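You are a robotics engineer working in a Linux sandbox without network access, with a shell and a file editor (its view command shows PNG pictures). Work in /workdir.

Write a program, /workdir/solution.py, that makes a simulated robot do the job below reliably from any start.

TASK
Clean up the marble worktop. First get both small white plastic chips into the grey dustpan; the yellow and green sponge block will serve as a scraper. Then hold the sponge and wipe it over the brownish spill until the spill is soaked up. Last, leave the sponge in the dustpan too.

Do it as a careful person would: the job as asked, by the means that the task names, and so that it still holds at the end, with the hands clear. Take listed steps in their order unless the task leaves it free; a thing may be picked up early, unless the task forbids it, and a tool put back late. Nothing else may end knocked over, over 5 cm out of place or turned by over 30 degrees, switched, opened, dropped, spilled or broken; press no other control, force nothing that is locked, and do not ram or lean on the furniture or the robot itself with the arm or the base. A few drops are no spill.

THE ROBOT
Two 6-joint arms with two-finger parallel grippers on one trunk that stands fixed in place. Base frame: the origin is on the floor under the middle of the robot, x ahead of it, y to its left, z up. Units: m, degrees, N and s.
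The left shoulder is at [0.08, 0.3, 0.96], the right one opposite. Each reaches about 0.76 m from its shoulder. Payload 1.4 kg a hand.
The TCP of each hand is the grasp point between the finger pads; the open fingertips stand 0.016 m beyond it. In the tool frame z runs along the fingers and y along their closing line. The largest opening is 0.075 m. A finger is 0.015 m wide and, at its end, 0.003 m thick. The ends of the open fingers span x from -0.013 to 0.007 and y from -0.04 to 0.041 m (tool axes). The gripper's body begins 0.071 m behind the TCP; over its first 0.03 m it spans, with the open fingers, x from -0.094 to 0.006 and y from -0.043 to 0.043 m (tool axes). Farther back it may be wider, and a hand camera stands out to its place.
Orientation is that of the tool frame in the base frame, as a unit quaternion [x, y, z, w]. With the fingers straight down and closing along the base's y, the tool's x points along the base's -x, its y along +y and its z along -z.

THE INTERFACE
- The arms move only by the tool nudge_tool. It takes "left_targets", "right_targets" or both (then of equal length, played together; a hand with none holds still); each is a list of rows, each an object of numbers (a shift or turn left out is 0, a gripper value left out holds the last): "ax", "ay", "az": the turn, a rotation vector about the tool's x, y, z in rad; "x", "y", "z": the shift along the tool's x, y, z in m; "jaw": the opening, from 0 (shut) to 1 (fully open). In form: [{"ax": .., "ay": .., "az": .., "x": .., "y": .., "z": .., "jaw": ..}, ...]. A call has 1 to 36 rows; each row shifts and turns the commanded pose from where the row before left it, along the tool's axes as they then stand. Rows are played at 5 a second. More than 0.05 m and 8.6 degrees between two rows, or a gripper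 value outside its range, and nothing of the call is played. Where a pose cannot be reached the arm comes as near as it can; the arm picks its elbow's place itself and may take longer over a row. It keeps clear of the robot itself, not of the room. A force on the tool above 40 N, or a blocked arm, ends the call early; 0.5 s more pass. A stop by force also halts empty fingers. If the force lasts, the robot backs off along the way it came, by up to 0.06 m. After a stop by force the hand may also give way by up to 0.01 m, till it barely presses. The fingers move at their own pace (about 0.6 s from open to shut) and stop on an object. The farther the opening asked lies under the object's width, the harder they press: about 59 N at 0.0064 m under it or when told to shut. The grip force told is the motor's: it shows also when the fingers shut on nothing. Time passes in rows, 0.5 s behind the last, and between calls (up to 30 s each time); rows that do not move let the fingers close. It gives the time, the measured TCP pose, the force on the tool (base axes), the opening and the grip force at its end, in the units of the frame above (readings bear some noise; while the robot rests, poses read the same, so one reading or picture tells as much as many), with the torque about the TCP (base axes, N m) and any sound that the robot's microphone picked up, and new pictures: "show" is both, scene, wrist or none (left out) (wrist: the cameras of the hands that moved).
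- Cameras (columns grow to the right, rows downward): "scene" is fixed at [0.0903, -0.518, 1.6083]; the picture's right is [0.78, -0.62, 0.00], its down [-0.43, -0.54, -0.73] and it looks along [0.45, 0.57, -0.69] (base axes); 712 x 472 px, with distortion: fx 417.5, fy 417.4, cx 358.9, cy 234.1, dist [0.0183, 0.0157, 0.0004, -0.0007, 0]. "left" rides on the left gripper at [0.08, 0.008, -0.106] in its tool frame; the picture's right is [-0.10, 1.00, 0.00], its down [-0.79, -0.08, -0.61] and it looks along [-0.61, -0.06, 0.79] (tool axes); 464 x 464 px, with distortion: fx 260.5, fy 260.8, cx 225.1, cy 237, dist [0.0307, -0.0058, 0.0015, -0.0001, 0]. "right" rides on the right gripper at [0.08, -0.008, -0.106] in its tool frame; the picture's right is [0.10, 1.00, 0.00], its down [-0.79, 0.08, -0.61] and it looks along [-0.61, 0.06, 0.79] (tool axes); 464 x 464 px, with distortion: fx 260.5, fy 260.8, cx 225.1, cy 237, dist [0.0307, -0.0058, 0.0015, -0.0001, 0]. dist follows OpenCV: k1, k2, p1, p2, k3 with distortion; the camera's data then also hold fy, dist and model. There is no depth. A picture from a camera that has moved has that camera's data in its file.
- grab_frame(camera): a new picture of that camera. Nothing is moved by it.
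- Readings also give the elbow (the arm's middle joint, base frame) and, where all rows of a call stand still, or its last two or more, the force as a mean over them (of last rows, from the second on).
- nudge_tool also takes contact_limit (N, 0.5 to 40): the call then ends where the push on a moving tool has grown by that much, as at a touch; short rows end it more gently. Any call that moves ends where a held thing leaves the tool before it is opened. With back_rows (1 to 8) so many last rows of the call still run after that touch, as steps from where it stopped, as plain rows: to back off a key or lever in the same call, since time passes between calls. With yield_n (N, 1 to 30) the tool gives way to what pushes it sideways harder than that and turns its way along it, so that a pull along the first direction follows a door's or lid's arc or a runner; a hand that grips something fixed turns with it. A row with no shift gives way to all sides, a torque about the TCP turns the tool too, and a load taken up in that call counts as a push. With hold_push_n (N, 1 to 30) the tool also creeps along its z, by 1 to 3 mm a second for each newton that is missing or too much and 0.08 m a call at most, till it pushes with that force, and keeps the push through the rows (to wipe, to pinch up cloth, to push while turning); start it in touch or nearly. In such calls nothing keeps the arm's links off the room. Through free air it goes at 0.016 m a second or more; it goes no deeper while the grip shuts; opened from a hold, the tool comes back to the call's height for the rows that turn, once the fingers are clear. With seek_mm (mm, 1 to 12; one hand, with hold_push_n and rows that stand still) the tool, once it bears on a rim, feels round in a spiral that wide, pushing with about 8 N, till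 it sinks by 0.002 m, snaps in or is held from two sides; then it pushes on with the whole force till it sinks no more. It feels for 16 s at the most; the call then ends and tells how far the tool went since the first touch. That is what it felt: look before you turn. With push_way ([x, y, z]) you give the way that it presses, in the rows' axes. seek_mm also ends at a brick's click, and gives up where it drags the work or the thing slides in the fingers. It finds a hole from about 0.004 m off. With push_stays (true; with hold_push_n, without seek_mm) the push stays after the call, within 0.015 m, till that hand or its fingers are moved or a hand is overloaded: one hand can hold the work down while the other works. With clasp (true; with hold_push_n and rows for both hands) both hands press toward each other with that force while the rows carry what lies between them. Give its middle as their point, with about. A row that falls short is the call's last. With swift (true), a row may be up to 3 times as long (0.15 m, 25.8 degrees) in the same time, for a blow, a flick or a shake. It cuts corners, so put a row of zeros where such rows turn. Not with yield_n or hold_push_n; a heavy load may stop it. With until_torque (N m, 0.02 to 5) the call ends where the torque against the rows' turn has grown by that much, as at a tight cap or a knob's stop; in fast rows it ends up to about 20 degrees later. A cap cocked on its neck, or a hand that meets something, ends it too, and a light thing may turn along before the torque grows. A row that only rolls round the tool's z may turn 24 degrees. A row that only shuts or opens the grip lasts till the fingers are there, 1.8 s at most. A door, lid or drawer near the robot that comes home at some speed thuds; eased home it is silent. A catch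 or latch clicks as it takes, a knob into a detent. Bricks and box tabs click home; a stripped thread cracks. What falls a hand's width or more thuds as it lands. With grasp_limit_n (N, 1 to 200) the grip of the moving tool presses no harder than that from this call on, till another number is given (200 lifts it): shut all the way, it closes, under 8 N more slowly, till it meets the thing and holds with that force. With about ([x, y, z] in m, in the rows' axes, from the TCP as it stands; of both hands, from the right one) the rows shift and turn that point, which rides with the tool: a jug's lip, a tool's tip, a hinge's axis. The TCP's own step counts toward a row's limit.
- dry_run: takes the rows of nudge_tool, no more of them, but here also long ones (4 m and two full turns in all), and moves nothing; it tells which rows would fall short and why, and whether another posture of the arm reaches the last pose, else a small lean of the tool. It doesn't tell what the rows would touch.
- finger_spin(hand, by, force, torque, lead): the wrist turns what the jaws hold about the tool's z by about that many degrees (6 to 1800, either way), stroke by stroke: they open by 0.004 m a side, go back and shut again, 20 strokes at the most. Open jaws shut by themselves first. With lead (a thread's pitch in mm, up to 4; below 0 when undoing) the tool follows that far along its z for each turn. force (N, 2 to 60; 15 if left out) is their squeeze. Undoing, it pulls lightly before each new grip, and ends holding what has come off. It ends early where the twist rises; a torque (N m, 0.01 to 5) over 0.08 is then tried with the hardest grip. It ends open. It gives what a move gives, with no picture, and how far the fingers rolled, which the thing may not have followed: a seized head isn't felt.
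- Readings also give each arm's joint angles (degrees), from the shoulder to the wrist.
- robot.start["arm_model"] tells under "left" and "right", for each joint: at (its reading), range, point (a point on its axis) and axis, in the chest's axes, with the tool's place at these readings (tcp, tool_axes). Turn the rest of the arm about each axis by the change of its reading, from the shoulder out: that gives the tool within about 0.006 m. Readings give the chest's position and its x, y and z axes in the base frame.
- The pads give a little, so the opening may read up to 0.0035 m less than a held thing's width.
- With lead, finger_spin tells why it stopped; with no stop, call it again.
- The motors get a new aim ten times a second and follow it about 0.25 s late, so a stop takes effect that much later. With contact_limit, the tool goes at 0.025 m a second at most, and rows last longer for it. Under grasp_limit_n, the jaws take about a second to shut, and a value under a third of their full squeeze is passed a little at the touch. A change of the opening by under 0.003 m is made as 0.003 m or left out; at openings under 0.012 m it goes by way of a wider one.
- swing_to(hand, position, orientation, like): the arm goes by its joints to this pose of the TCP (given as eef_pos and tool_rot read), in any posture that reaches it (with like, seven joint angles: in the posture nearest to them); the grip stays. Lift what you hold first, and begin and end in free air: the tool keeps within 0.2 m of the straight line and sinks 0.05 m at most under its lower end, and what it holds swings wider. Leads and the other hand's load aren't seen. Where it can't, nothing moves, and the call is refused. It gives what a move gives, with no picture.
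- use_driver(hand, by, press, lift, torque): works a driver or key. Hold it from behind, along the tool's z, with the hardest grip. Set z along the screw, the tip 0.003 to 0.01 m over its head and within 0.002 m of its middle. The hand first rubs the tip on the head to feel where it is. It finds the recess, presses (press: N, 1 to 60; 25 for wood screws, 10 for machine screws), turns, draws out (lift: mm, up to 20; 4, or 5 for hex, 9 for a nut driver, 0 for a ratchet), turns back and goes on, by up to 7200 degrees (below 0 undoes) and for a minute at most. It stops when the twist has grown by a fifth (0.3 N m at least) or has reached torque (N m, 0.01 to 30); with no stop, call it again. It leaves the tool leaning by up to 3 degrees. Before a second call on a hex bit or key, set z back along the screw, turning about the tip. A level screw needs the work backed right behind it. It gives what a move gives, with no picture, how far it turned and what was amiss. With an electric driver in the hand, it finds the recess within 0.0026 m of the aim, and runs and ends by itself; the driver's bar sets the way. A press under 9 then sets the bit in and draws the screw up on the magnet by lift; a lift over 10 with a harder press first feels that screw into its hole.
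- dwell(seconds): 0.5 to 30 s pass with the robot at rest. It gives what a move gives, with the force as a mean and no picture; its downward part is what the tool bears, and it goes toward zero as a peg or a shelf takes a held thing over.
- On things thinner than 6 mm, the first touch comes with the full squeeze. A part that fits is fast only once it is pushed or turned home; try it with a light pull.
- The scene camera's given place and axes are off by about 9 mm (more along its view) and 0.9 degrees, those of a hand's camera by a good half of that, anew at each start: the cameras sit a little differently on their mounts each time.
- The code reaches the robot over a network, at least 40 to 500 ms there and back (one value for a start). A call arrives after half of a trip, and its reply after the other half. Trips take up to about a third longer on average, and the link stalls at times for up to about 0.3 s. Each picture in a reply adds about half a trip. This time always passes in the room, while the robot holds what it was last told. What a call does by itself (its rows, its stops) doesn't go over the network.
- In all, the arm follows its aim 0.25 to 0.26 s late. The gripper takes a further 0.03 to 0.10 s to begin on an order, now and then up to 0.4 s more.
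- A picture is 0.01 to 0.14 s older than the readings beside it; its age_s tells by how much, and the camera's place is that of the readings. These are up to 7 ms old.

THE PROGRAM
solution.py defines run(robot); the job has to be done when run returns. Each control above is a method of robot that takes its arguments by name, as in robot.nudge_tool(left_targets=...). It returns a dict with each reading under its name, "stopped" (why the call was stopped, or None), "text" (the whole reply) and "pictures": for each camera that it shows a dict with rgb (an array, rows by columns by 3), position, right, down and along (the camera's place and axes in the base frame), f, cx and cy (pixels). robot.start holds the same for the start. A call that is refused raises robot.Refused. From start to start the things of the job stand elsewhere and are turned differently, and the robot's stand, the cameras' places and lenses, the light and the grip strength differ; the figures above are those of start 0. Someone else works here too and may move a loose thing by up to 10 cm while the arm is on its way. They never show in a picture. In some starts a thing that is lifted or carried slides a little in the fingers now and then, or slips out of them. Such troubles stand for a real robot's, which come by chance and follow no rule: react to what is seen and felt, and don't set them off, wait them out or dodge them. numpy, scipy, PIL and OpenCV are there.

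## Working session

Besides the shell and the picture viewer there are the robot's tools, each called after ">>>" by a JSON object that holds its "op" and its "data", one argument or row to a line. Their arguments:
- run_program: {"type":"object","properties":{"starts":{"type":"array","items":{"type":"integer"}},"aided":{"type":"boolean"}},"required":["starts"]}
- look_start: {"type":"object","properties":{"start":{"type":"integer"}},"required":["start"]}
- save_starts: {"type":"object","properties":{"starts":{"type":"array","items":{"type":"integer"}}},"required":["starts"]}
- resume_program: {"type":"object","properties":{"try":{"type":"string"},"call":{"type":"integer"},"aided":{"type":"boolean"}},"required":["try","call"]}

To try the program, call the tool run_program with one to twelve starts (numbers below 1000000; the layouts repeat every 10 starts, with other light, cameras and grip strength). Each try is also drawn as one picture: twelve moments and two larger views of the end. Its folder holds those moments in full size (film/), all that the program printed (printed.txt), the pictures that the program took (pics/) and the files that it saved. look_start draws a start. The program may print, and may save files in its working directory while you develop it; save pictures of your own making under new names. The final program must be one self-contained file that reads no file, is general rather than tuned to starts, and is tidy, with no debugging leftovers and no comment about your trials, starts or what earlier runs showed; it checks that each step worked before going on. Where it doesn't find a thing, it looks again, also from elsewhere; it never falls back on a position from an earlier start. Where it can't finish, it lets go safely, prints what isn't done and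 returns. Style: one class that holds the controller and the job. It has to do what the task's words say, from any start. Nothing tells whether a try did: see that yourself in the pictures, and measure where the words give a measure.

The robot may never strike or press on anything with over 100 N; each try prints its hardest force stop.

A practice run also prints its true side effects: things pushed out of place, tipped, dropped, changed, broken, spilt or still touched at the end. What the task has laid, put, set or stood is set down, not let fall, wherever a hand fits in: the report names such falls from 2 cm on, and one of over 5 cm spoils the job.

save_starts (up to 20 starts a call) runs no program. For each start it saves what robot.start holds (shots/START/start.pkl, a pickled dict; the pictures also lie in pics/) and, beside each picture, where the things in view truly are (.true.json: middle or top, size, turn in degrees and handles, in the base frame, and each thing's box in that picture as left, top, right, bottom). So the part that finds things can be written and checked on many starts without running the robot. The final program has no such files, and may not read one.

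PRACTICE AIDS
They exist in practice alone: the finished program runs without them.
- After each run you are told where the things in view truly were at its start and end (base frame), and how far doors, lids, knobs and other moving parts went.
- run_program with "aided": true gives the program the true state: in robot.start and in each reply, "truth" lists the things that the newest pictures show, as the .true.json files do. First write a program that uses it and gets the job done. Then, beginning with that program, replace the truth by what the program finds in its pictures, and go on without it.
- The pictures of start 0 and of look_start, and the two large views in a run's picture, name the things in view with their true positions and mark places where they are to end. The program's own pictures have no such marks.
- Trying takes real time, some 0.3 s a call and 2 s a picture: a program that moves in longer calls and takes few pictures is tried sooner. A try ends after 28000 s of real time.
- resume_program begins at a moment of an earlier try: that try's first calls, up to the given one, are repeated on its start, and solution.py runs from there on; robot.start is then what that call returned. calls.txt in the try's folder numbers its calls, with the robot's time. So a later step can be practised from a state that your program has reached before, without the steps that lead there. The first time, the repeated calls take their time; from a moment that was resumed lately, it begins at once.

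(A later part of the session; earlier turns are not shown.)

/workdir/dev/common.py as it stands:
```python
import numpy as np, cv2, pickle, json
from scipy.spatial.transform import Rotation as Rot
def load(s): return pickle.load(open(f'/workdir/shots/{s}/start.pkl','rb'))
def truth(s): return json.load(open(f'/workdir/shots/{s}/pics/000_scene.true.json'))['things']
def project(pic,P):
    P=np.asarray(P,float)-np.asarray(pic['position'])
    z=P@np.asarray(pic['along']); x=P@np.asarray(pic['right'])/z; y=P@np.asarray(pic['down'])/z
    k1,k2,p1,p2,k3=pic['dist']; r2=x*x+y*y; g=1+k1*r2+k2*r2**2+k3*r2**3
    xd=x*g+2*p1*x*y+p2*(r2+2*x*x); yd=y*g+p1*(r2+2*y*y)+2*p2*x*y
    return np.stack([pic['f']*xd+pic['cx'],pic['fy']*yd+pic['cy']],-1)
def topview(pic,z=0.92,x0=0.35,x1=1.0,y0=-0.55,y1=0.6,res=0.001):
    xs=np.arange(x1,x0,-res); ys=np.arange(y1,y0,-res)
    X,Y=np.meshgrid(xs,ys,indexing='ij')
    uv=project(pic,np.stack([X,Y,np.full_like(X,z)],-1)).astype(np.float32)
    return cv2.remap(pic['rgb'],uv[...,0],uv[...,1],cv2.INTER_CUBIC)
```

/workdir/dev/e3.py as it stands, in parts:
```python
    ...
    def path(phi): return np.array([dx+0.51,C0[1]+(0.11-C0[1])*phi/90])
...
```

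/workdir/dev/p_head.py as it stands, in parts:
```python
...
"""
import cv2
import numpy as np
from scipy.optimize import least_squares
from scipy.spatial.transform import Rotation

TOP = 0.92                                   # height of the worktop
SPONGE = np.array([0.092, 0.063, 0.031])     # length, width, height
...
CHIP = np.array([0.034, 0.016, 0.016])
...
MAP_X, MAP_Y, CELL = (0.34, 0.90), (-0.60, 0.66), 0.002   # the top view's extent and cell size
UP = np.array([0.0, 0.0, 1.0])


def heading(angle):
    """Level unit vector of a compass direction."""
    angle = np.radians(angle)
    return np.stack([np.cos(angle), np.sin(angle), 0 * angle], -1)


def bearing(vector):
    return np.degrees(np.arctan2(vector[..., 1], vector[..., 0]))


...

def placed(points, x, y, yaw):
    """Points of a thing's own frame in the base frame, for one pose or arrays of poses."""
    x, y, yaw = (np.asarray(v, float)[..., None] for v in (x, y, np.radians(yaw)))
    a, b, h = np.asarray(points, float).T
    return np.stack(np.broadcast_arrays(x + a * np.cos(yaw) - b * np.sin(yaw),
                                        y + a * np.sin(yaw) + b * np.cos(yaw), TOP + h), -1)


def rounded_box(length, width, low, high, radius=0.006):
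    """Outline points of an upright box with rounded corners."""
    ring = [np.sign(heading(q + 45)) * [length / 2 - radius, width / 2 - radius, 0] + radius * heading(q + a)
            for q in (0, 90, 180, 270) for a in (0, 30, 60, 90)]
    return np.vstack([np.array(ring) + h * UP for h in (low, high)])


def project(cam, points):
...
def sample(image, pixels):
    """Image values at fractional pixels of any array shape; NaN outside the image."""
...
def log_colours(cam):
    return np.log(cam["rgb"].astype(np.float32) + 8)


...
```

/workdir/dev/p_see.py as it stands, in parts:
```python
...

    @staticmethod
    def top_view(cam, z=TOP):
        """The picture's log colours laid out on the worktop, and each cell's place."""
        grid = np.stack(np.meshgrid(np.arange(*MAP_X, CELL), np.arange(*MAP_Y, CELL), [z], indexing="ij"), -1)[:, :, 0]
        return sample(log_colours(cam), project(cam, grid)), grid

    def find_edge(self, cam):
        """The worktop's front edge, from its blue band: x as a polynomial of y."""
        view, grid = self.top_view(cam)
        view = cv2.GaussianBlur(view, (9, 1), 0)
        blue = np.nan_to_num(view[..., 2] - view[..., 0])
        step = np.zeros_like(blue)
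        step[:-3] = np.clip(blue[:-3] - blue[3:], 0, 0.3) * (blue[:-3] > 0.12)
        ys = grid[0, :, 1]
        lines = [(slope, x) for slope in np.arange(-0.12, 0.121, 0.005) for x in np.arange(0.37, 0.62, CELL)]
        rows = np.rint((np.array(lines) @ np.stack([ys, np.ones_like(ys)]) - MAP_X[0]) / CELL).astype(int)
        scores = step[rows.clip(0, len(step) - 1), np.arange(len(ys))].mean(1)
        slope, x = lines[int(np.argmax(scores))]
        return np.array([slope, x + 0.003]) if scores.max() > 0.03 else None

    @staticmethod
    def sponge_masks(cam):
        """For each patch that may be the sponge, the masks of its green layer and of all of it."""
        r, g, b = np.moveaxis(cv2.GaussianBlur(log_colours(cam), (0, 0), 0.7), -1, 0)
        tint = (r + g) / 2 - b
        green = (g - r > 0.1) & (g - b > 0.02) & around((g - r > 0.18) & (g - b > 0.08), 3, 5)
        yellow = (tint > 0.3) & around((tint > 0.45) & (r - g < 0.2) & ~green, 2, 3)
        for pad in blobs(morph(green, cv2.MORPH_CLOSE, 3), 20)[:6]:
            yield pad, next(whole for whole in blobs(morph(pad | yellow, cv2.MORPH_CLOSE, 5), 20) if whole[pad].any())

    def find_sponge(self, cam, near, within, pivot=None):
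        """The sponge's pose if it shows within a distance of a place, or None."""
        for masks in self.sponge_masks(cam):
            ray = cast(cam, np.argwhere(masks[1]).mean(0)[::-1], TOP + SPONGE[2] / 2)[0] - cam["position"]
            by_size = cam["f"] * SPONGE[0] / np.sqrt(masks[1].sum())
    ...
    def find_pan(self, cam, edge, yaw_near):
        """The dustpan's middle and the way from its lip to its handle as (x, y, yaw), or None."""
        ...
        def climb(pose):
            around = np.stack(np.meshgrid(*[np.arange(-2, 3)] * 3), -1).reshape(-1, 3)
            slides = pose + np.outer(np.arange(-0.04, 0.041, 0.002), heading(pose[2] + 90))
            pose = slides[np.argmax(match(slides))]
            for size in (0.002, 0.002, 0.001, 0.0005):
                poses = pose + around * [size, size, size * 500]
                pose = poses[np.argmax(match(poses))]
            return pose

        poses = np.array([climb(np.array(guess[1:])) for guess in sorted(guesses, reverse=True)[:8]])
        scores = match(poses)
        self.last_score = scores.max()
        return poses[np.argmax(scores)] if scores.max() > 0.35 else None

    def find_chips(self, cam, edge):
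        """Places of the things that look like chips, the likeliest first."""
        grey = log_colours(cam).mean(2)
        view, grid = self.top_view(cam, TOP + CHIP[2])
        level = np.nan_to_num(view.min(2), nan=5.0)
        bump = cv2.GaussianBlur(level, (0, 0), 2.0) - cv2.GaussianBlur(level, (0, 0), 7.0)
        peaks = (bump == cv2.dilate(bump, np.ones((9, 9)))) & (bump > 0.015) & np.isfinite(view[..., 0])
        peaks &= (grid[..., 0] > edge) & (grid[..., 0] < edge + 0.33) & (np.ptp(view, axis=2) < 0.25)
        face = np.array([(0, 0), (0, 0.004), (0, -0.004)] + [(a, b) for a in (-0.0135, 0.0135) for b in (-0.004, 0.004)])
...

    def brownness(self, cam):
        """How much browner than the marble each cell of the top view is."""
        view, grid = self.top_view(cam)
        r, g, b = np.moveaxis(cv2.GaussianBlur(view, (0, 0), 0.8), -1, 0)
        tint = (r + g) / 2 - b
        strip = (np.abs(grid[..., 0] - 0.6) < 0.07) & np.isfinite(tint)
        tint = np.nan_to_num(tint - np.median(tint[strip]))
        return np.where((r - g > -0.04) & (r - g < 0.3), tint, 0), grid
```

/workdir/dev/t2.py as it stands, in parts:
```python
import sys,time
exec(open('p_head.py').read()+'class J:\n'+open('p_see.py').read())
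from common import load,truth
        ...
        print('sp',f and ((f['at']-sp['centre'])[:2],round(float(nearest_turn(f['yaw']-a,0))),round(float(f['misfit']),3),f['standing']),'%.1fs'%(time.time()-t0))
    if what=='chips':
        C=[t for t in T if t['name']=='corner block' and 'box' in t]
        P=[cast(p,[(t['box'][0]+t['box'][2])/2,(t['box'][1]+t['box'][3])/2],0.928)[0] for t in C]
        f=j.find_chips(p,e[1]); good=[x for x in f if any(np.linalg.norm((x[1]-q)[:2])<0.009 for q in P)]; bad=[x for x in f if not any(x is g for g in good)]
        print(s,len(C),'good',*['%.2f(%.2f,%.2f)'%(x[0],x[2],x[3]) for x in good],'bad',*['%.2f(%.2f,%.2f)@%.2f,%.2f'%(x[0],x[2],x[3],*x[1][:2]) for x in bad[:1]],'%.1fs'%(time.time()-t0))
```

View /tmp/v.png

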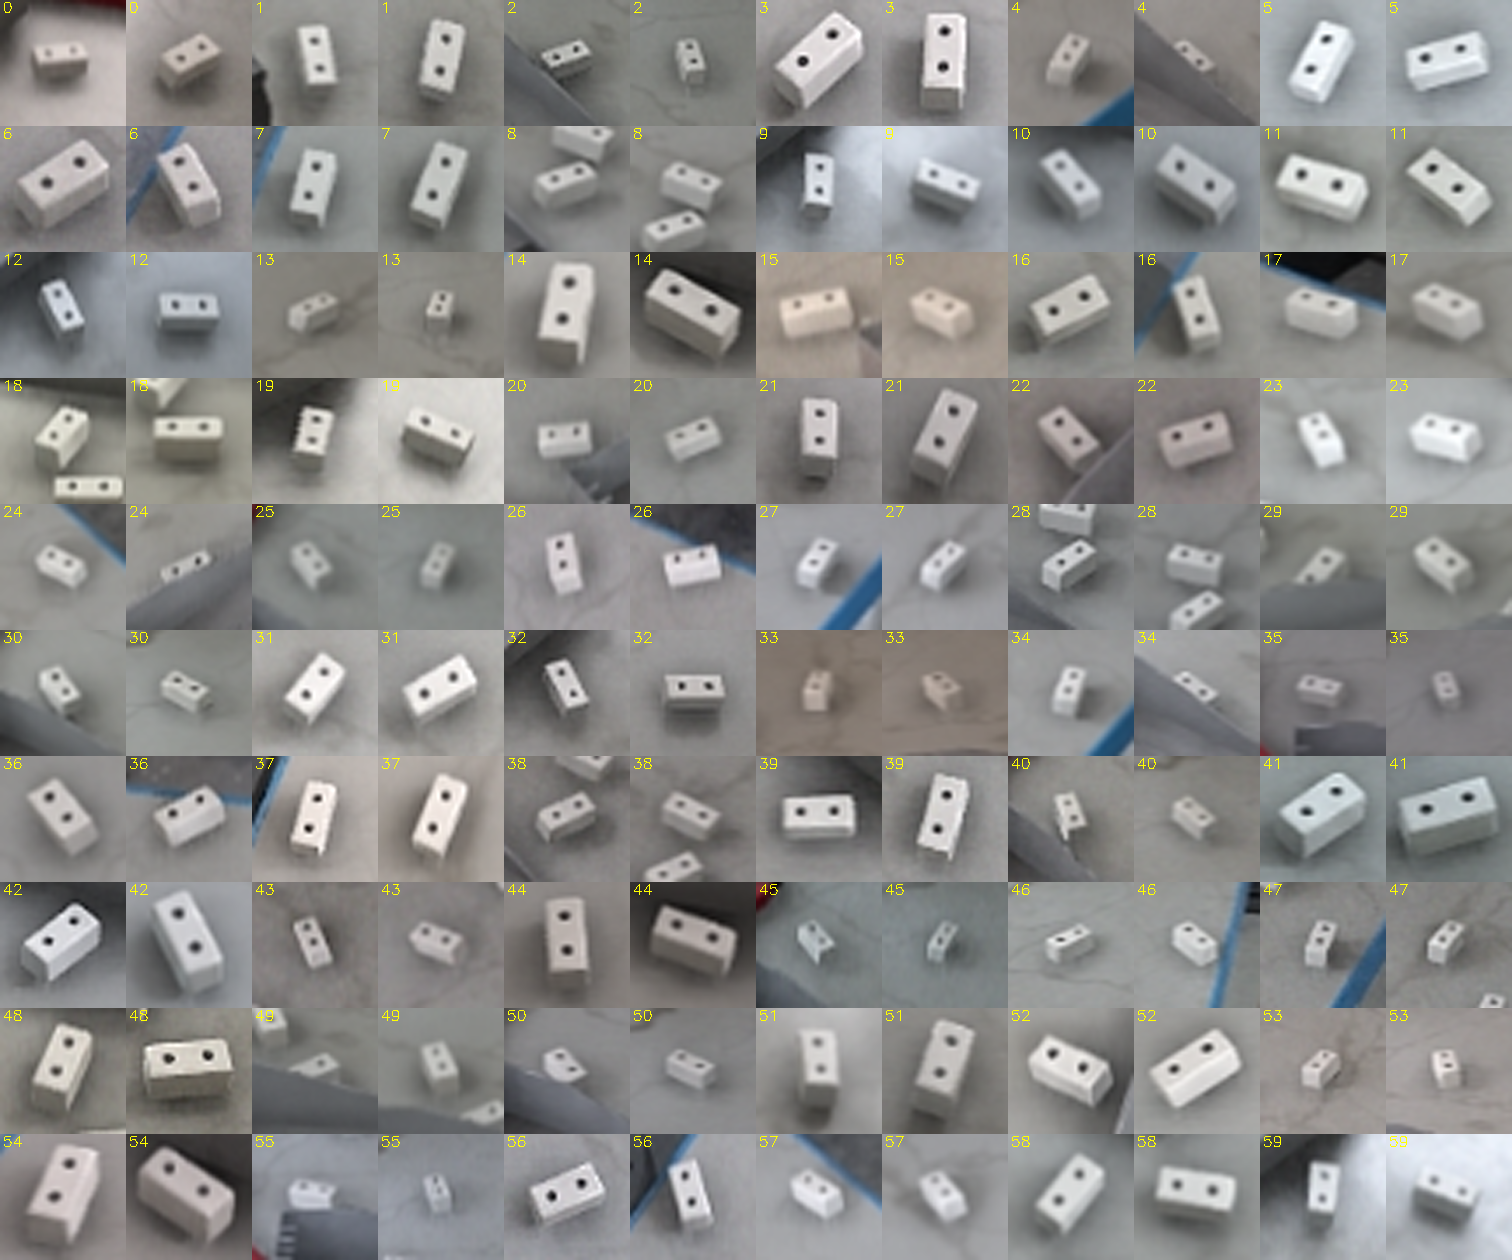

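```bash
cd /workdir/dev; python3 - <<'E'
s=open('p_see.py').read()
a=s.index('    def find_chips'); b=s.index('    def brownness')
s=s[:a]+'''    @staticmethod
    def chip_spots(cam, low, high):
        """Places between two corners that look like a chip, as (score, place), the best first."""
        grey = log_colours(cam).min(2)
        axes = [np.arange(a - 0.025, b + 0.025, 0.001) for a, b in zip(low, high)]
        grid = np.stack(np.meshgrid(*axes, [TOP], indexing="ij"), -1)[:, :, 0]
        tops, feet = (sample(grey, project(cam, grid + h * UP)) for h in (CHIP[2], 0))
        if not np.isfinite(feet).any():
            return []
        grid = grid[25:-25, 25:-25]
        to_camera = cam["position"] - grid

        def at(view, offset):
            i, j = np.rint(offset[:2] * 1000).astype(int) + 25
            return view[i:i + grid.shape[0], j:j + grid.shape[1]]

        face = [(0, 0), (0, 4), (0, -4)] + [(a, b) for a in (-13.5, 13.5) for b in (-4, 4)]
        rim = [(a, b) for a in (-12, 0, 12) for b in (-12.5, 12.5)] + [(a, b) for a in (-22, 22) for b in (-5, 5)]
        model = np.pad(face + [(-8, 0), (8, 0)] + rim, ((0, 0), (0, 1))) / 1000
        scores = np.full(grid.shape[:2], -1.0, np.float32)
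        for yaw in range(0, 180, 15):
            offsets = placed(model, 0, 0, yaw) * [1, 1, 0]
            values = np.array([at(tops, offset) for offset in offsets[:9]])
            # A side that faces the camera hides the worktop next to it: look beside its foot.
            ring = np.sort([np.where(to_camera @ offset > 0, at(feet, offset), at(tops, offset))
                            for offset in offsets[9:]], 0)
            bright = values[:7].mean(0)
            score = (np.minimum(bright - ring[-4:].mean(0), 0.3) + 0.6 * np.clip(bright - values[7:].max(0), 0, 0.35)
                     - values[:7].std(0) - np.maximum(np.nanmedian(feet) - 0.35 - ring[6], 0))
            scores = np.fmax(scores, score)
        peaks = (scores > 0.05) & (scores == cv2.dilate(scores, np.ones((25, 25))))
        return sorted(zip(scores[peaks], grid[peaks]), key=lambda spot: -spot[0])

'''+s[b:]
open('p_see.py','w').write(s)
s=open('t2.py').read()
a=s.index("        f=j.find_chips")
s=s[:a]+'''        f=j.chip_spots(p,(e[1]-0.01,-0.56),(e[1]+0.27,q[1]+0.05))
        good=[x for x in f if any(np.linalg.norm((x[1]-q)[:2])<0.012 for q in P)]; bad=[x for x in f if not any(x is g for g in good)]
        print(s,len(C),'good',*['%.2f'%x[0] for x in good],'bad',*['%.2f@%.2f,%.2f'%(x[0],x[1][0]-e[1],x[1][1]-q[1]) for x in bad[:3]],'%.1fs'%(time.time()-t0))
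'''
s=s.replace("    if what=='chips':\n","    if what=='chips':\n        q=j.find_pan(p,e[1],0); t0=time.time()\n        if q is None: q=pan['centre']\n")
open('t2.py','w').write(s)
E
python3 t2.py chips
```

```text
0 2 good 0.47 0.28 bad 0.16@-0.00,-0.13 0.12@-0.00,-0.07 0.12@0.26,0.00 0.3s
1 2 good 0.50 0.50 bad 0.21@0.00,0.01 0.21@0.00,0.04 0.20@0.00,-0.06 0.2s
2 2 good 0.48 0.46 bad 0.32@0.24,0.01 0.29@0.24,0.02 0.28@0.00,-0.04 0.2s
3 2 good 0.50 0.50 bad 0.19@0.22,-0.00 0.18@0.22,0.01 0.16@0.22,-0.08 0.2s
4 2 good 0.48 0.28 bad 0.27@0.25,-0.12 0.27@0.25,-0.09 0.26@0.25,-0.06 0.2s
5 2 good 0.50 0.50 bad 0.28@0.20,0.03 0.25@0.21,-0.04 0.23@0.20,-0.02 0.2s
6 2 good 0.50 0.50 bad 0.24@0.23,-0.08 0.17@0.23,-0.03 0.16@0.23,0.01 0.2s
7 2 good 0.50 0.50 bad 0.25@0.23,-0.03 0.24@0.23,-0.06 0.24@0.23,-0.02 0.2s
8 2 good 0.49 0.49 bad 0.33@0.26,-0.06 0.30@0.26,-0.08 0.30@0.26,-0.04 0.2s
9 2 good 0.49 0.39 bad 0.25@0.01,-0.12 0.19@0.01,0.01 0.19@0.02,-0.14 0.2s
10 2 good 0.50 0.48 bad 0.20@0.22,-0.34 0.14@0.21,-0.00 0.12@0.22,-0.07 0.3s
11 2 good 0.50 0.50 bad 0.28@0.02,0.05 0.26@0.14,-0.20 0.25@0.21,-0.07 0.2s
12 2 good 0.49 0.48 bad 0.22@0.00,0.02 0.17@0.00,0.05 0.17@0.24,-0.02 0.2s
13 2 good 0.48 0.45 bad 0.31@0.26,0.01 0.31@0.26,-0.01 0.28@0.26,-0.13 0.2s
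14 2 good 0.51 0.46 bad 0.43@0.23,-0.02 0.41@0.22,-0.03 0.41@0.23,0.01 0.2s
15 2 good 0.49 0.46 bad 0.19@0.03,-0.13 0.19@0.02,0.02 0.19@0.02,0.01 0.2s
16 2 good 0.50 0.49 bad 0.26@0.23,0.00 0.25@0.23,-0.01 0.24@0.23,-0.04 0.2s
17 2 good 0.49 0.46 bad 0.28@0.02,0.05 0.26@0.19,0.02 0.25@0.03,-0.12 0.2s
18 2 good 0.50 0.50 bad 0.19@0.22,-0.04 0.19@0.22,0.01 0.15@0.22,0.03 0.3s
19 2 good 0.49 0.27 bad 0.12@-0.00,-0.09 0.12@0.26,-0.01 0.10@0.00,0.04 0.2s
20 2 good 0.48 0.47 bad 0.22@0.21,-0.10 0.14@0.21,-0.07 0.09@0.21,0.04 0.2s
21 2 good 0.50 0.50 bad 0.17@0.02,-0.04 0.16@0.25,0.01 0.11@0.25,-0.00 0.2s
22 2 good 0.49 0.49 bad 0.38@0.21,-0.05 0.31@0.21,-0.06 0.30@0.02,-0.05 0.2s
23 2 good 0.48 0.48 bad 0.22@0.02,-0.12 0.22@0.21,0.03 0.20@0.21,0.01 0.2s
24 2 good 0.49 0.43 bad 0.33@0.22,-0.07 0.26@0.22,0.02 0.26@0.22,0.04 0.2s
25 2 good 0.45 0.39 bad 0.22@0.24,0.01 0.20@0.24,-0.05 0.19@0.00,-0.06 0.2s
26 2 good 0.50 0.49 bad 0.28@0.02,-0.08 0.28@0.21,-0.08 0.28@0.02,0.02 0.2s
27 2 good 0.45 0.45 bad 0.38@0.25,-0.06 0.33@0.25,-0.05 0.25@0.25,-0.10 0.2s
28 2 good 0.50 0.48 bad 0.35@0.25,0.03 0.34@0.26,-0.05 0.28@0.26,0.01 0.2s
29 2 good 0.48 0.32 bad 0.40@0.22,-0.09 0.37@0.22,-0.10 0.34@0.22,0.03 0.2s
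30 2 good 0.49 0.47 bad 0.36@0.24,-0.07 0.34@0.24,0.02 0.27@0.24,-0.11 0.2s
31 2 good 0.50 0.50 bad 0.32@0.23,-0.01 0.27@0.23,0.00 0.26@0.01,-0.12 0.2s
32 2 good 0.50 0.49 bad 0.23@0.00,-0.03 0.23@0.00,-0.05 0.23@0.14,-0.18 0.2s
33 2 good 0.33 0.29 bad 0.32@0.23,-0.00 0.28@0.23,0.01 0.24@0.23,0.02 0.2s
34 2 good 0.49 0.41 bad 0.39@0.24,-0.06 0.22@0.24,-0.11 0.21@0.24,-0.09 0.2s
35 2 good 0.42 0.35 bad 0.28@0.23,-0.06 0.25@0.23,0.04 0.20@0.23,0.03 0.2s
36 2 good 0.50 0.49 bad 0.40@0.20,0.03 0.35@0.20,0.05 0.32@0.20,-0.06 0.2s
37 2 good 0.50 0.50 bad 0.25@0.23,-0.02 0.19@0.01,0.01 0.18@0.23,-0.07 0.2s
38 2 good 0.50 0.49 bad 0.31@0.24,-0.06 0.27@0.24,-0.05 0.27@0.24,-0.04 0.2s
39 2 good 0.50 0.50 bad 0.32@0.22,-0.01 0.29@0.22,-0.02 0.27@0.02,-0.08 0.2s
40 2 good 0.44 0.39 bad 0.37@0.25,-0.06 0.37@0.25,-0.08 0.36@0.25,-0.07 0.2s
41 2 good 0.51 0.49 bad 0.29@0.23,-0.01 0.29@0.23,-0.05 0.26@0.23,-0.00 0.2s
42 2 good 0.50 0.49 bad 0.25@0.22,0.01 0.24@0.22,-0.01 0.21@0.22,-0.02 0.2s
43 2 good 0.49 0.48 bad 0.30@0.22,0.02 0.26@0.22,0.01 0.25@0.22,0.03 0.2s
44 2 good 0.49 0.49 bad 0.30@0.22,-0.01 0.25@0.23,0.00 0.22@0.23,-0.03 0.2s
45 2 good 0.44 0.44 bad 0.26@0.25,0.01 0.25@0.25,-0.04 0.24@0.25,-0.06 0.2s
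46 2 good 0.47 0.47 bad 0.26@0.24,0.03 0.26@0.24,0.02 0.24@0.24,-0.11 0.2s
47 2 good 0.49 0.39 bad 0.40@0.26,0.01 0.40@0.26,0.02 0.32@0.26,-0.01 0.2s
48 2 good 0.50 0.50 bad 0.34@0.23,-0.03 0.28@0.23,-0.05 0.28@0.23,-0.01 0.2s
49 2 good 0.42 0.17 bad 0.42@0.24,0.01 0.27@0.24,-0.11 0.26@0.24,-0.00 0.2s
50 2 good 0.49 0.49 bad 0.39@0.24,-0.06 0.33@0.24,-0.07 0.30@0.24,-0.08 0.2s
51 2 good 0.50 0.37 bad 0.22@0.06,-0.01 0.17@0.00,0.03 0.13@0.05,-0.20 0.2s
52 2 good 0.50 0.49 bad 0.34@0.21,-0.04 0.29@0.02,-0.02 0.29@0.02,-0.05 0.2s
53 2 good 0.45 0.42 bad 0.38@0.24,-0.05 0.38@0.24,-0.00 0.29@0.24,-0.11 0.2s
54 2 good 0.49 0.48 bad 0.28@0.22,0.01 0.25@0.22,-0.01 0.20@0.22,-0.02 0.2s
55 2 good 0.44 0.38 bad 0.34@0.24,-0.07 0.27@0.23,-0.09 0.26@0.23,-0.05 0.2s
56 2 good 0.51 0.50 bad 0.30@0.22,-0.02 0.25@0.22,-0.03 0.22@0.22,-0.04 0.2s
57 2 good 0.45 0.41 bad 0.19@0.22,0.01 0.19@0.22,0.03 0.18@0.22,0.04 0.2s
58 2 good 0.50 0.50 bad 0.34@0.22,-0.03 0.34@0.23,-0.02 0.29@0.11,-0.21 0.3s
59 2 good 0.49 0.23 bad 0.20@0.27,-0.07 0.19@0.04,-0.15 0.16@0.27,-0.00 0.2s
```

```bash
cd /workdir/dev; cat > p_move.py <<'E'
class WorktopCleaner:
    def __init__(self, robot):
        self.robot = robot
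        self.state = dict(robot.start)
        self.mounts = {hand: np.zeros(3) for hand in HANDS}   # hand cameras' offsets, in tool axes
        self.sightings = []                 # scene pixels of places that a hand has measured
        self.scene_error = np.zeros(6)      # shift and turn that put the scene camera right
        self.edge = None                    # x of the worktop's front edge
        self.pan = self.pan_home = None     # x, y and yaw
        self.sponge = None                  # where it was last seen or left
        self.grip = None                    # how the sponge is held
        self.undone = ["scrape the chips into the dustpan", "put the dustpan back",
                       "wipe up the spill", "leave the sponge in the dustpan"]

    # ------------------------------------------------------------------ arms

    def pose(self, hand):
        return np.array(self.state[f"{hand}_eef_pos"]), Rotation.from_quat(self.state[f"{hand}_tool_rot"]).as_matrix()

    def joints(self, hand):
        return np.radians(self.state[f"{hand}_joint angles"])[JOINTS]

    def chain(self, hand, joints):
        """The tool's pose at these joint angles, with each joint's axis and a point on it."""
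        model = self.robot.start["arm_model"][hand]
        turn, shift = np.array(self.state["chest axes"], float).T, np.array(self.state["chest position"])
        axes, points = [], []
        for i, angle in zip(JOINTS, joints):
            axis, point = np.array(model["axis"][i]), np.array(model["point"][i])
            axes.append(turn @ axis)
            points.append(turn @ point + shift)
            turn = turn @ cv2.Rodrigues(axis * (angle - np.radians(model["at"][i])))[0]
            shift = points[-1] - turn @ point
        return (turn @ model["tcp"] + shift, turn @ np.array(model["tool_axes"]).T), np.array(axes), np.array(points)

    def solve(self, hand, pose):
        """Joint angles for a pose, or None if it is not well within reach."""
        model = self.robot.start["arm_model"][hand]
        low, high = (np.radians(model["range"])[JOINTS] + [JOINT_MARGIN, -JOINT_MARGIN]).T
        low[2] = max(low[2], ELBOW_LEAST)
        joints = np.radians(model["at"])[JOINTS]
        for _ in range(40):
            (position, rotation), axes, points = self.chain(hand, joints)
            miss = np.r_[pose[0] - position, 0.3 * turn_between(rotation, pose[1], rotation)]
            if np.linalg.norm(miss) < 5e-4:
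                return joints
            jacobian = np.vstack([np.cross(axes, position - points).T, 0.3 * axes.T])
            step = jacobian.T @ np.linalg.solve(jacobian @ jacobian.T + 1e-4 * np.eye(6), miss)
            joints = np.clip(joints + step * min(1, 0.4 / np.abs(step).max()), low, high)
        return None

    def reaches(self, hand, poses):
        return all(self.solve(hand, pose) is not None for pose in poses)

    def hidden(self, cam, places, postures=None):
        """Which places the arms hide from a camera, as they stand or at the given joint angles."""
        balls = []
        for hand, joints in (postures or {hand: self.joints(hand) for hand in HANDS}).items():
            (position, rotation), _, points = self.chain(hand, joints)
            spine = [*points[1:], position - 0.04 * rotation[:, 2], position + rotation @ CAMERA]
            balls += [np.linspace(a, b, 7) for a, b in zip(spine, spine[1:])]
        balls = np.vstack(balls) - cam["position"]
        rays = np.asarray(places) - cam["position"]
        along = (rays / np.linalg.norm(rays, axis=-1, keepdims=True)) @ balls.T
        return ((balls ** 2).sum(1) - along ** 2 < ARM_RADIUS ** 2).any(-1)
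E
python3 - <<'E'
s=open('/workdir/dev/p_head.py').read()
s=s.replace('''UP = np.array([0.0, 0.0, 1.0])
''','''UP = np.array([0.0, 0.0, 1.0])

HANDS = {"left": 1, "right": -1}             # with the sign of each one's side
JOINTS = [0, 1, 3, 4, 5, 6]                  # the readings of the six joints that move
JOINT_MARGIN, ELBOW_LEAST = 0.04, 0.30       # rad
ARM_RADIUS = 0.055
CAMERA = np.array([0.08, 0.0, -0.106])       # a hand camera and the open fingertips, in tool axes
FINGERTIPS = np.array([[0.004, -0.039, 0.0155], [0.004, 0.039, 0.0155]])
''')
s=s.replace('''def placed(''','''def attitude(azimuth, tilt):
    return Rotation.from_euler("ZY", [azimuth, -tilt], degrees=True).as_matrix() @ np.diag([-1.0, 1.0, -1.0])


def turn_between(start, end, axes=np.eye(3)):
    """The rotation vector from one attitude to another, in the first one's axes unless these are given."""
    return axes @ Rotation.from_matrix(start.T @ end).as_rotvec()


def placed(''')
open('/workdir/dev/p_head.py','w').write(s)
E
cat > lib.py <<'E'
import types,time,pickle,sys,os
D='/workdir/dev/'
exec(''.join(open(D+f).read()+'\n' for f in ('p_head.py','p_move.py','p_see.py','p_job.py') if os.path.exists(D+f)))
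from common import load,truth
np.set_printoptions(precision=3,suppress=True,linewidth=200)
def make(s): return WorktopCleaner(types.SimpleNamespace(start=load(s)))
E
cat > t7.py <<'E'
from lib import *
j=make(0)
print({(round(load(s)['chest position'][2],3)) for s in range(60)})
# reach vs elbow
for tilt in (24,30,36,42):
    out=[]
    for r in np.arange(0.5,0.68,0.005):
        q=j.solve('right',(np.array([0.06+r,-0.3,0.946]),attitude(0,tilt)))
        if q is not None: out.append((r,np.degrees(q)))
    print(tilt,out[-1],out[-4])
cams=[load(s)['pictures']['scene'] for s in range(60)]
print(np.array([c['position'] for c in cams]).round(2).T)
reg=np.stack(np.meshgrid(np.arange(0.44,0.72,0.02),np.arange(-0.42,0.48,0.02),[0.93]),-1).reshape(-1,3)
for h,sg in HANDS.items():
  for a in (0,30,60,80):
    for r,z,tilt in ((0.25,1.0,0),(0.22,1.03,20),(0.3,1.05,30)):
        p=np.array([0.06,0.3*sg,z])+r*heading(a*sg); q=j.solve(h,(p,attitude(a*sg,tilt)))
        if q is None: print(h,a,r,'no'); continue
        f=np.array([j.hidden(c,reg,{h:q}).mean() for c in cams]); print(h,a,r,z,tilt,'mean %.3f max %.2f n>2%% %d'%(f.mean(),f.max(),(f>0.02).sum()),np.degrees(q).round())
E
python3 t7.py
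```

```text
{0.96}
24 (np.float64(0.54), array([ 0.009, 58.122, 26.251, 71.602, 90.004,  0.013])) (np.float64(0.525), array([ 0.01 , 49.383, 42.625, 63.985, 90.004,  0.013]))
30 (np.float64(0.5700000000000001), array([ 0.009, 61.45 , 21.486, 67.039, 90.005,  0.012])) (np.float64(0.555), array([ 0.009, 51.172, 41.066, 57.752, 90.005,  0.012]))
36 (np.float64(0.5950000000000001), array([ 0.009, 59.414, 27.834, 56.732, 90.006,  0.011])) (np.float64(0.5800000000000001), array([ 0.009, 51.017, 43.617, 49.359, 90.006,  0.011]))
42 (np.float64(0.6250000000000001), array([ 0.009, 62.974, 23.802, 51.186, 90.007,  0.01 ])) (np.float64(0.6100000000000001), array([ 0.009, 53.515, 41.846, 42.629, 90.007,  0.01 ]))
[[ 0.09  0.26  0.14  0.79 -0.01  1.08  0.73  0.62 -0.03  0.12  0.81  1.07  0.01  0.09  0.73  0.95  0.72  1.1   0.73  0.13  0.95  0.3   1.01  1.01  0.8   0.05  1.03  0.01  0.15  0.68  0.09  0.59
   0.17  0.64 -0.03  0.49  1.13  0.61  0.13  0.83  0.13  0.75  0.79  0.82  0.59  0.13  0.35  0.19  0.54  0.44  0.11  0.24  1.11  0.37  0.82  0.49  0.74  0.86  0.67 -0.02]
 [-0.52 -0.52  0.45 -0.67  0.58 -0.01 -0.68 -0.59  0.56 -0.45 -0.63 -0.2  -0.56  0.69 -0.65  0.66 -0.59  0.43 -1.02 -0.58  0.7  -0.7   0.29  0.62  0.52  0.67  0.41  0.7   0.64  0.56  0.75 -0.64
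  -0.41  0.83  0.78  0.66  0.13 -0.52  0.42 -0.44  0.49 -0.77 -0.67  0.53 -0.64  0.51  0.75  0.6  -0.67  0.65  0.88 -0.71  0.08  0.82 -0.64  0.8  -0.54  0.58 -0.5  -0.63]
 [ 1.61  1.73  1.73  1.52  1.61  1.78  1.49  1.66  1.6   1.67  1.59  1.78  2.    1.56  1.57  1.59  1.64  1.51  1.66  1.56  2.11  1.57  1.78  1.59  1.81  2.06  1.72  1.92  1.67  1.71  2.07  1.71
   1.73  1.54  1.96  1.74  1.71  1.73  1.8   1.75  1.79  1.52  1.56  1.78  1.62  1.75  1.65  1.6   1.6   1.62  1.98  1.53  1.75  1.54  1.53  1.58  1.69  1.6   1.75  1.93]]
left 0 0.25 1.0 0 mean 0.047 max 0.47 n>2% 16 [-0.  5. 95. 80. 90. -0.]
left 0 0.22 1.03 20 mean 0.020 max 0.32 n>2% 9 [ -0. -19. 109.  70.  90.  -0.]
left 0 0.3 1.05 30 mean 0.044 max 0.57 n>2% 14 [ -0. -10. 100.  60.  90.  -0.]
left 30 0.25 1.0 0 mean 0.027 max 0.34 n>2% 14 [-30.   5.  95.  80.  90.  -0.]
left 30 0.22 1.03 20 mean 0.011 max 0.25 n>2% 3 [-30. -19. 109.  70.  90.  -0.]
left 30 0.3 1.05 30 mean 0.028 max 0.40 n>2% 13 [-30. -10. 100.  60.  90.  -0.]
left 60 0.25 1.0 0 mean 0.001 max 0.02 n>2% 0 [-60.   5.  95.  80.  90.  -0.]
left 60 0.22 1.03 20 mean 0.001 max 0.03 n>2% 1 [-60. -19. 109.  70.  90.  -0.]
left 60 0.3 1.05 30 mean 0.002 max 0.07 n>2% 2 [-60. -10. 100.  60.  90.  -0.]
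left 80 0.25 1.0 0 mean 0.000 max 0.00 n>2% 0 [-80.   5.  95.  80.  90.  -0.]
left 80 0.22 1.03 20 mean 0.000 max 0.00 n>2% 0 [-80. -19. 109.  70.  90.  -0.]
left 80 0.3 1.05 30 mean 0.000 max 0.00 n>2% 0 [-80. -10. 100.  60.  90.  -0.]
right 0 0.25 1.0 0 mean 0.029 max 0.36 n>2% 9 [ 0.  5. 95. 80. 90.  0.]
right 0 0.22 1.03 20 mean 0.008 max 0.15 n>2% 6 [  0. -19. 109.  70.  90.   0.]
right 0 0.3 1.05 30 mean 0.025 max 0.40 n>2% 9 [  0. -10. 100.  60.  90.   0.]
right 30 0.25 1.0 0 mean 0.010 max 0.19 n>2% 7 [-30.   5.  95.  80.  90.   0.]
right 30 0.22 1.03 20 mean 0.002 max 0.06 n>2% 2 [-30. -19. 109.  70.  90.   0.]
right 30 0.3 1.05 30 mean 0.010 max 0.22 n>2% 6 [-30. -10. 100.  60.  90.   0.]
right 60 0.25 1.0 0 mean 0.000 max 0.00 n>2% 0 [-60.   5.  95.  80.  90.   0.]
right 60 0.22 1.03 20 mean 0.000 max 0.00 n>2% 0 [-60. -19. 109.  70.  90.   0.]
right 60 0.3 1.05 30 mean 0.000 max 0.00 n>2% 0 [-60. -10. 100.  60.  90.   0.]
right 80 0.25 1.0 0 mean 0.000 max 0.00 n>2% 0 [-80.   5.  95.  80.  90.   0.]
right 80 0.22 1.03 20 mean 0.000 max 0.00 n>2% 0 [-80. -19. 109.  70.  90.   0.]
right 80 0.3 1.05 30 mean 0.000 max 0.00 n>2% 0 [-80. -10. 100.  60.  90.   0.]
```

```bash
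cd /workdir/dev; sed -i 's/JOINT_MARGIN, ELBOW_LEAST = 0.04, 0.30 /JOINT_MARGIN, ELBOW_LEAST = 0.04, 0.58 /' p_head.py
python3 - <<'E'
s=open('p_head.py').read()
s=s.replace('''FINGERTIPS = np.array([[0.004, -0.039, 0.0155], [0.004, 0.039, 0.0155]])
''','''FINGERTIPS = np.array([[0.004, -0.039, 0.0155], [0.004, 0.039, 0.0155]])

CLEAR = TOP + 0.105                          # a TCP this high passes over the dustpan
GRIP_BACK, GRIP_HEIGHT = 0.018, 0.021        # the TCP behind the sponge's middle and above its foot
SPONGE_SQUEEZE = 12                          # N
SPONGE_TILTS = (36, 42, 30, 22, 12)
''')
s=s.replace('import numpy as np\n','import numpy as np\nfrom numpy.linalg import norm\n').replace('import cv2\n','from itertools import product\n\nimport cv2\n')
s=s.replace('''def rounded_box(''','''def relative(points, x, y, yaw):
    """The reverse of placed, on the level: how far points lie ahead of a pose and to its left."""
    x, y, yaw = (np.asarray(v, float)[..., None] for v in (x, y, np.radians(yaw)))
    dx, dy = np.asarray(points)[..., 0] - x, np.asarray(points)[..., 1] - y
    return dx * np.cos(yaw) + dy * np.sin(yaw), dy * np.cos(yaw) - dx * np.sin(yaw)


def sponge_gaps(points, x, y, yaw):
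    """Distances of points from the outline of a sponge that lies at this pose, or at these poses."""
    ahead, left = np.abs(relative(np.reshape(points, (-1, 3)), x, y, yaw))
    return np.hypot(np.maximum(ahead - SPONGE[0] / 2, 0), np.maximum(left - SPONGE[1] / 2, 0))


def holding(x, y, azimuth, tilt, height):
    """The tool pose that holds the sponge's middle at x, y, with the TCP at a height over the worktop."""
    return placed([(-GRIP_BACK, 0, height)], x, y, azimuth)[0], attitude(azimuth, tilt)


def rounded_box(''')
open('p_head.py','w').write(s)
s=open('p_move.py').read().replace('np.linalg.norm','norm')
s+='''
    def play(self, hand, rows, **options):
        """Run rows; False if something stopped them."""
        for first in range(0, len(rows), 36):
            self.state.update(self.robot.nudge_tool(**{f"{hand}_targets": rows[first:first + 36]}, **options))
            if self.state["stopped"]:
                return False
        return True

    def jaws(self, hand, opening, squeeze=200):
        """Open or shut the fingers; gives the width that they come to."""
        self.play(hand, [{"jaw": opening}, {"x": 0.0}], grasp_limit_n=squeeze)
        return self.state[f"{hand}_width"]

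    def follow(self, hand, poses, step=0.03):
        """Move through poses in straight lines; True if the hand gets to the last.

        The rows start from the measured pose, so each call also makes up for the arm's sag and lag.
        """
        position, rotation = self.pose(hand)
        rows = []
        for goal, facing in poses:
            way, turn = goal - position, turn_between(rotation, facing)
            count = int(max(norm(way), 0.32 * norm(turn)) / step) + 1
            for _ in range(count):
                row = np.r_[rotation.T @ way, turn] / count
                rows.append(dict(zip(("x", "y", "z", "ax", "ay", "az"), row.tolist())))
                rotation = rotation @ cv2.Rodrigues(turn / count)[0]
            position = goal
        return self.play(hand, rows) and norm(self.pose(hand)[0] - position) < 0.025

    def settle(self, hand, pose, tolerance=0.002, step=0.02):
        """Move to a pose in free air, and correct until the hand reads it."""
        for _ in range(4):
            if not self.follow(hand, [pose], step):
                return False
            if np.abs(self.pose(hand)[0] - pose[0]).max() < tolerance:
                break
        return True

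    def travel(self, hand, pose):
        """Swing to a pose by the joints, which keeps them in range, without sinking on the way."""
        start, end = self.joints(hand), self.solve(hand, pose)
        if end is None:
            return False
        floor = [-np.inf, -np.inf, min(self.pose(hand)[0][2], pose[0][2])]
        count = int(np.degrees(np.abs(end - start)).max() / 7) + 1
        way = [self.chain(hand, joints)[0] for joints in np.linspace(start, end, count + 1)[1:-1]]
        return self.follow(hand, [(np.maximum(position, floor), rotation) for position, rotation in way] + [pose], 0.045)

    def above(self, hand, pose, height):
        """A pose at about this height over the given one, drawn back as far as the reach needs."""
        back = heading(bearing(self.chain(hand, self.joints(hand))[2][0] - pose[0]))
        for lower, inward in product((0, 0.015, 0.03), (0, 0.015, 0.03)):
            lifted = np.r_[pose[0][:2], max(height - lower, pose[0][2])] + inward * back, pose[1]
            if self.reaches(hand, [lifted]):
                return lifted
        return pose

    def go(self, hand, pose, height=CLEAR):
        """Rise to a height, cross over to a pose and come down to it; True if the hand gets there."""
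        here = self.pose(hand)
        if here[0][2] < height - 0.012:
            first = here[0] + min(0.025, height - here[0][2]) * UP, here[1]
            if not self.follow(hand, [first, self.above(hand, first, height)]):
                return False
        over = self.above(hand, pose, height)
        return self.travel(hand, over) and (norm(over[0] - pose[0]) < 0.002 or self.follow(hand, [pose]))

    def rest(self, hand):
        """Take an empty hand aside, out of the other's way and of the scene camera's view."""
        way = 65 * HANDS[hand]
        pose = np.array([0.06, 0.3 * HANDS[hand], CLEAR]) + 0.25 * heading(way), attitude(way, 20)
        if norm(self.pose(hand)[0] - pose[0]) > 0.03 and not any(self.go(hand, pose) for _ in range(3)):
            raise RuntimeError(f"the {hand} arm is blocked")
'''
open('p_move.py','w').write(s)
s=open('p_see.py').read().replace('np.linalg.norm','norm').replace('        self.last_score = scores.max()\n','').replace('around = np.stack','nearby = np.stack').replace('pose + around *','pose + nearby *')
open('p_see.py','w').write(s)
E
cat > t8.py <<'E'
from lib import *
j=make(0)
cams=[load(s)['pictures']['scene'] for s in range(60)]
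def vis(c,P):
    uv=project(c,P); return (uv>0).all(-1)&(uv<np.array(c['rgb'].shape[1::-1])).all(-1)
for y in (0.25,0.3,0.35,0.4,0.45,0.5,-0.3,-0.4,-0.45): print(y,sum(vis(c,np.array([0.52,y,0.93])) for c in cams))
reg=np.stack(np.meshgrid(np.arange(0.45,0.67,0.02),np.arange(-0.38,0.14,0.02),[0.93]),-1).reshape(-1,3)
C=[(0.5,-0.55,-25),(0.5,-0.65,-35),(0.5,-0.75,-45),(0.5,-0.3,0),(0.5,0.0,20)]
F=np.array([[j.hidden(c,reg,{'right':j.solve('right',holding(*k,42,0.06))}).mean() for k in C] for c in cams])
print(F.mean(0),F.max(0),np.sort(F.min(1))[-10:],np.sort(F[:,:2].min(1))[-10:])
reg=np.stack(np.meshgrid(np.arange(0.53,0.62,0.02),np.arange(0.1,0.27,0.02),[0.92]),-1).reshape(-1,3)
C=[(0.5,0.45,20),(0.5,0.55,30),(0.5,0.35,0),(0.5,0.0,-30)]
F=np.array([[j.hidden(c,reg,{'left':j.solve('left',holding(*k,42,0.06))}).mean() for k in C] for c in cams])
print(F.mean(0),F.max(0),np.sort(F.min(1))[-10:],np.sort(F[:,:2].min(1))[-10:])
for s in range(10):
    T=truth(s); print(s,[(t['name'][:3],t['centre'][:2],t.get('yaw')) for t in T if t['name'] in('dustpan','corner block','sponge')])
im=np.vstack([np.hstack([cv2.resize(cams[s]['rgb'],None,fx=0.7,fy=0.7) for s in r]) for r in ((2,4,5),(13,18,36))]); cv2.imwrite('/tmp/v.png',im[...,::-1])
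E
python3 t8.py
```

```text
0.25 60
0.3 60
0.35 59
0.4 58
0.45 58
0.5 57
-0.3 57
-0.4 55
-0.45 47Traceback (most recent call last):
  File "/workdir/dev/t8.py", line 9, in <module>
    F=np.array([[j.hidden(c,reg,{'right':j.solve('right',holding(*k,42,0.06))}).mean() for k in C] for c in cams])
                 ~~~~~~~~^^^^^^^^^^^^^^^^^^^^^^^^^^^^^^^^^^^^^^^^^^^^^^^^^^^^^^
  File "<string>", line 212, in hidden
  File "<string>", line 181, in chain
TypeError: 'NoneType' object is not iterable
```

View /tmp/v.png

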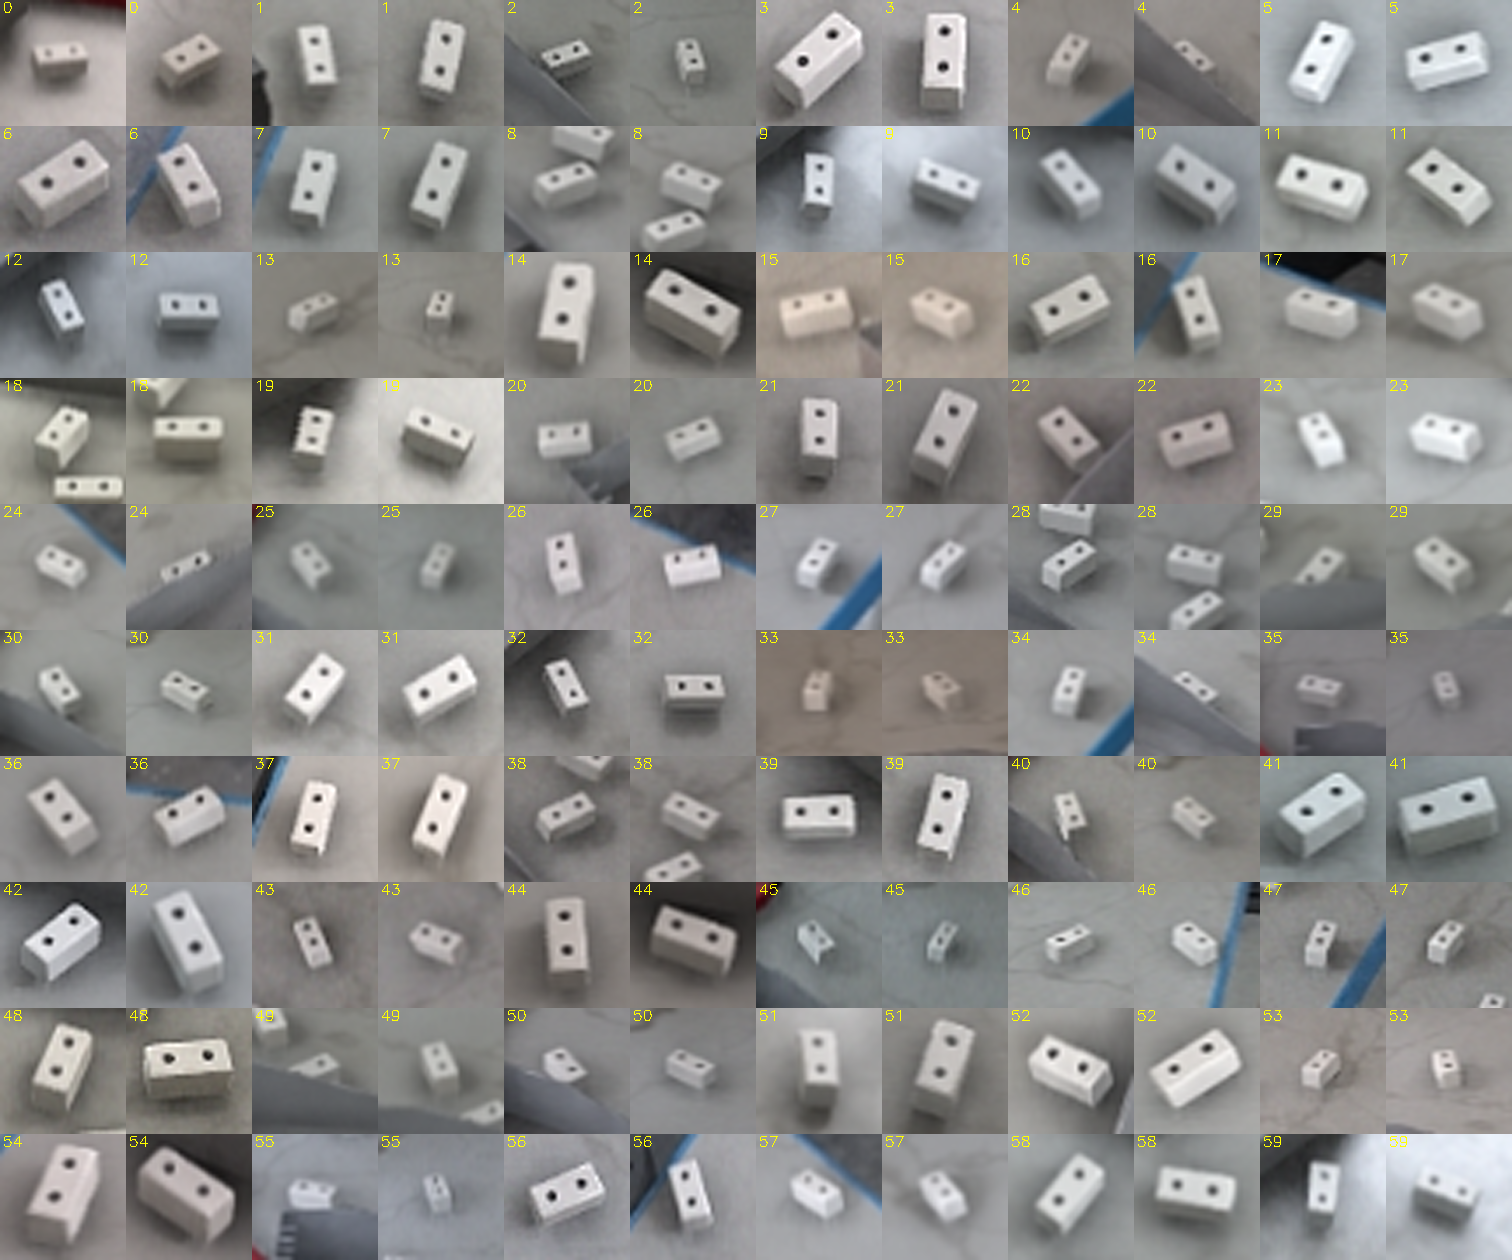

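```bash
cd /workdir/dev; sed -i 's/(0.5,-0.75,-45),//' t8.py; python3 t8.py | tail -n 12
```

```text
[0.013 0.002 0.088 0.167] [0.298 0.087 0.587 0.519] [0.    0.    0.    0.    0.    0.    0.003 0.013 0.022 0.087] [0.    0.    0.    0.    0.    0.    0.003 0.013 0.022 0.087]
[0.076 0.02  0.152 0.11 ] [1.    0.689 1.    0.911] [0. 0. 0. 0. 0. 0. 0. 0. 0. 0.] [0.    0.    0.    0.    0.    0.    0.156 0.178 0.178 0.689]
0 [('cor', [0.648, -0.13], 149.0), ('dus', [0.628, 0.04], -180.0), ('cor', [0.648, -0.298], 171.0), ('spo', [0.528, 0.438], None)]
1 [('cor', [0.636, -0.285], 59.0), ('dus', [0.678, -0.06], -180.0), ('cor', [0.546, -0.377], 39.0), ('spo', [0.571, 0.269], None)]
2 [('cor', [0.584, -0.17], 69.0), ('dus', [0.628, -0.01], -180.0), ('cor', [0.619, -0.295], -41.0), ('spo', [0.587, 0.327], None)]
3 [('cor', [0.553, -0.315], 73.0), ('dus', [0.628, -0.01], -180.0), ('cor', [0.624, -0.283], 111.0), ('spo', [0.502, 0.409], None)]
4 [('cor', [0.48, -0.227], -73.0), ('dus', [0.628, -0.01], -180.0), ('cor', [0.595, -0.157], 168.0), ('spo', [0.565, 0.408], None)]
5 [('cor', [0.661, -0.21], -22.0), ('dus', [0.628, -0.01], -180.0), ('cor', [0.644, -0.325], -76.0), ('spo', [0.496, 0.407], None)]
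6 [('cor', [0.658, -0.285], -128.0), ('dus', [0.628, -0.01], -180.0), ('cor', [0.463, -0.243], -43.0), ('spo', [0.576, 0.402], None)]
7 [('cor', [0.47, -0.252], -84.0), ('dus', [0.628, -0.01], -180.0), ('cor', [0.532, -0.324], -94.0), ('spo', [0.561, 0.324], None)]
8 [('cor', [0.52, -0.132], 75.0), ('dus', [0.628, 0.04], -180.0), ('cor', [0.544, -0.175], 11.0), ('spo', [0.496, 0.41], None)]
9 [('cor', [0.597, -0.217], -141.0), ('dus', [0.628, -0.06], -180.0), ('cor', [0.63, -0.27], -66.0), ('spo', [0.526, 0.254], None)]
```

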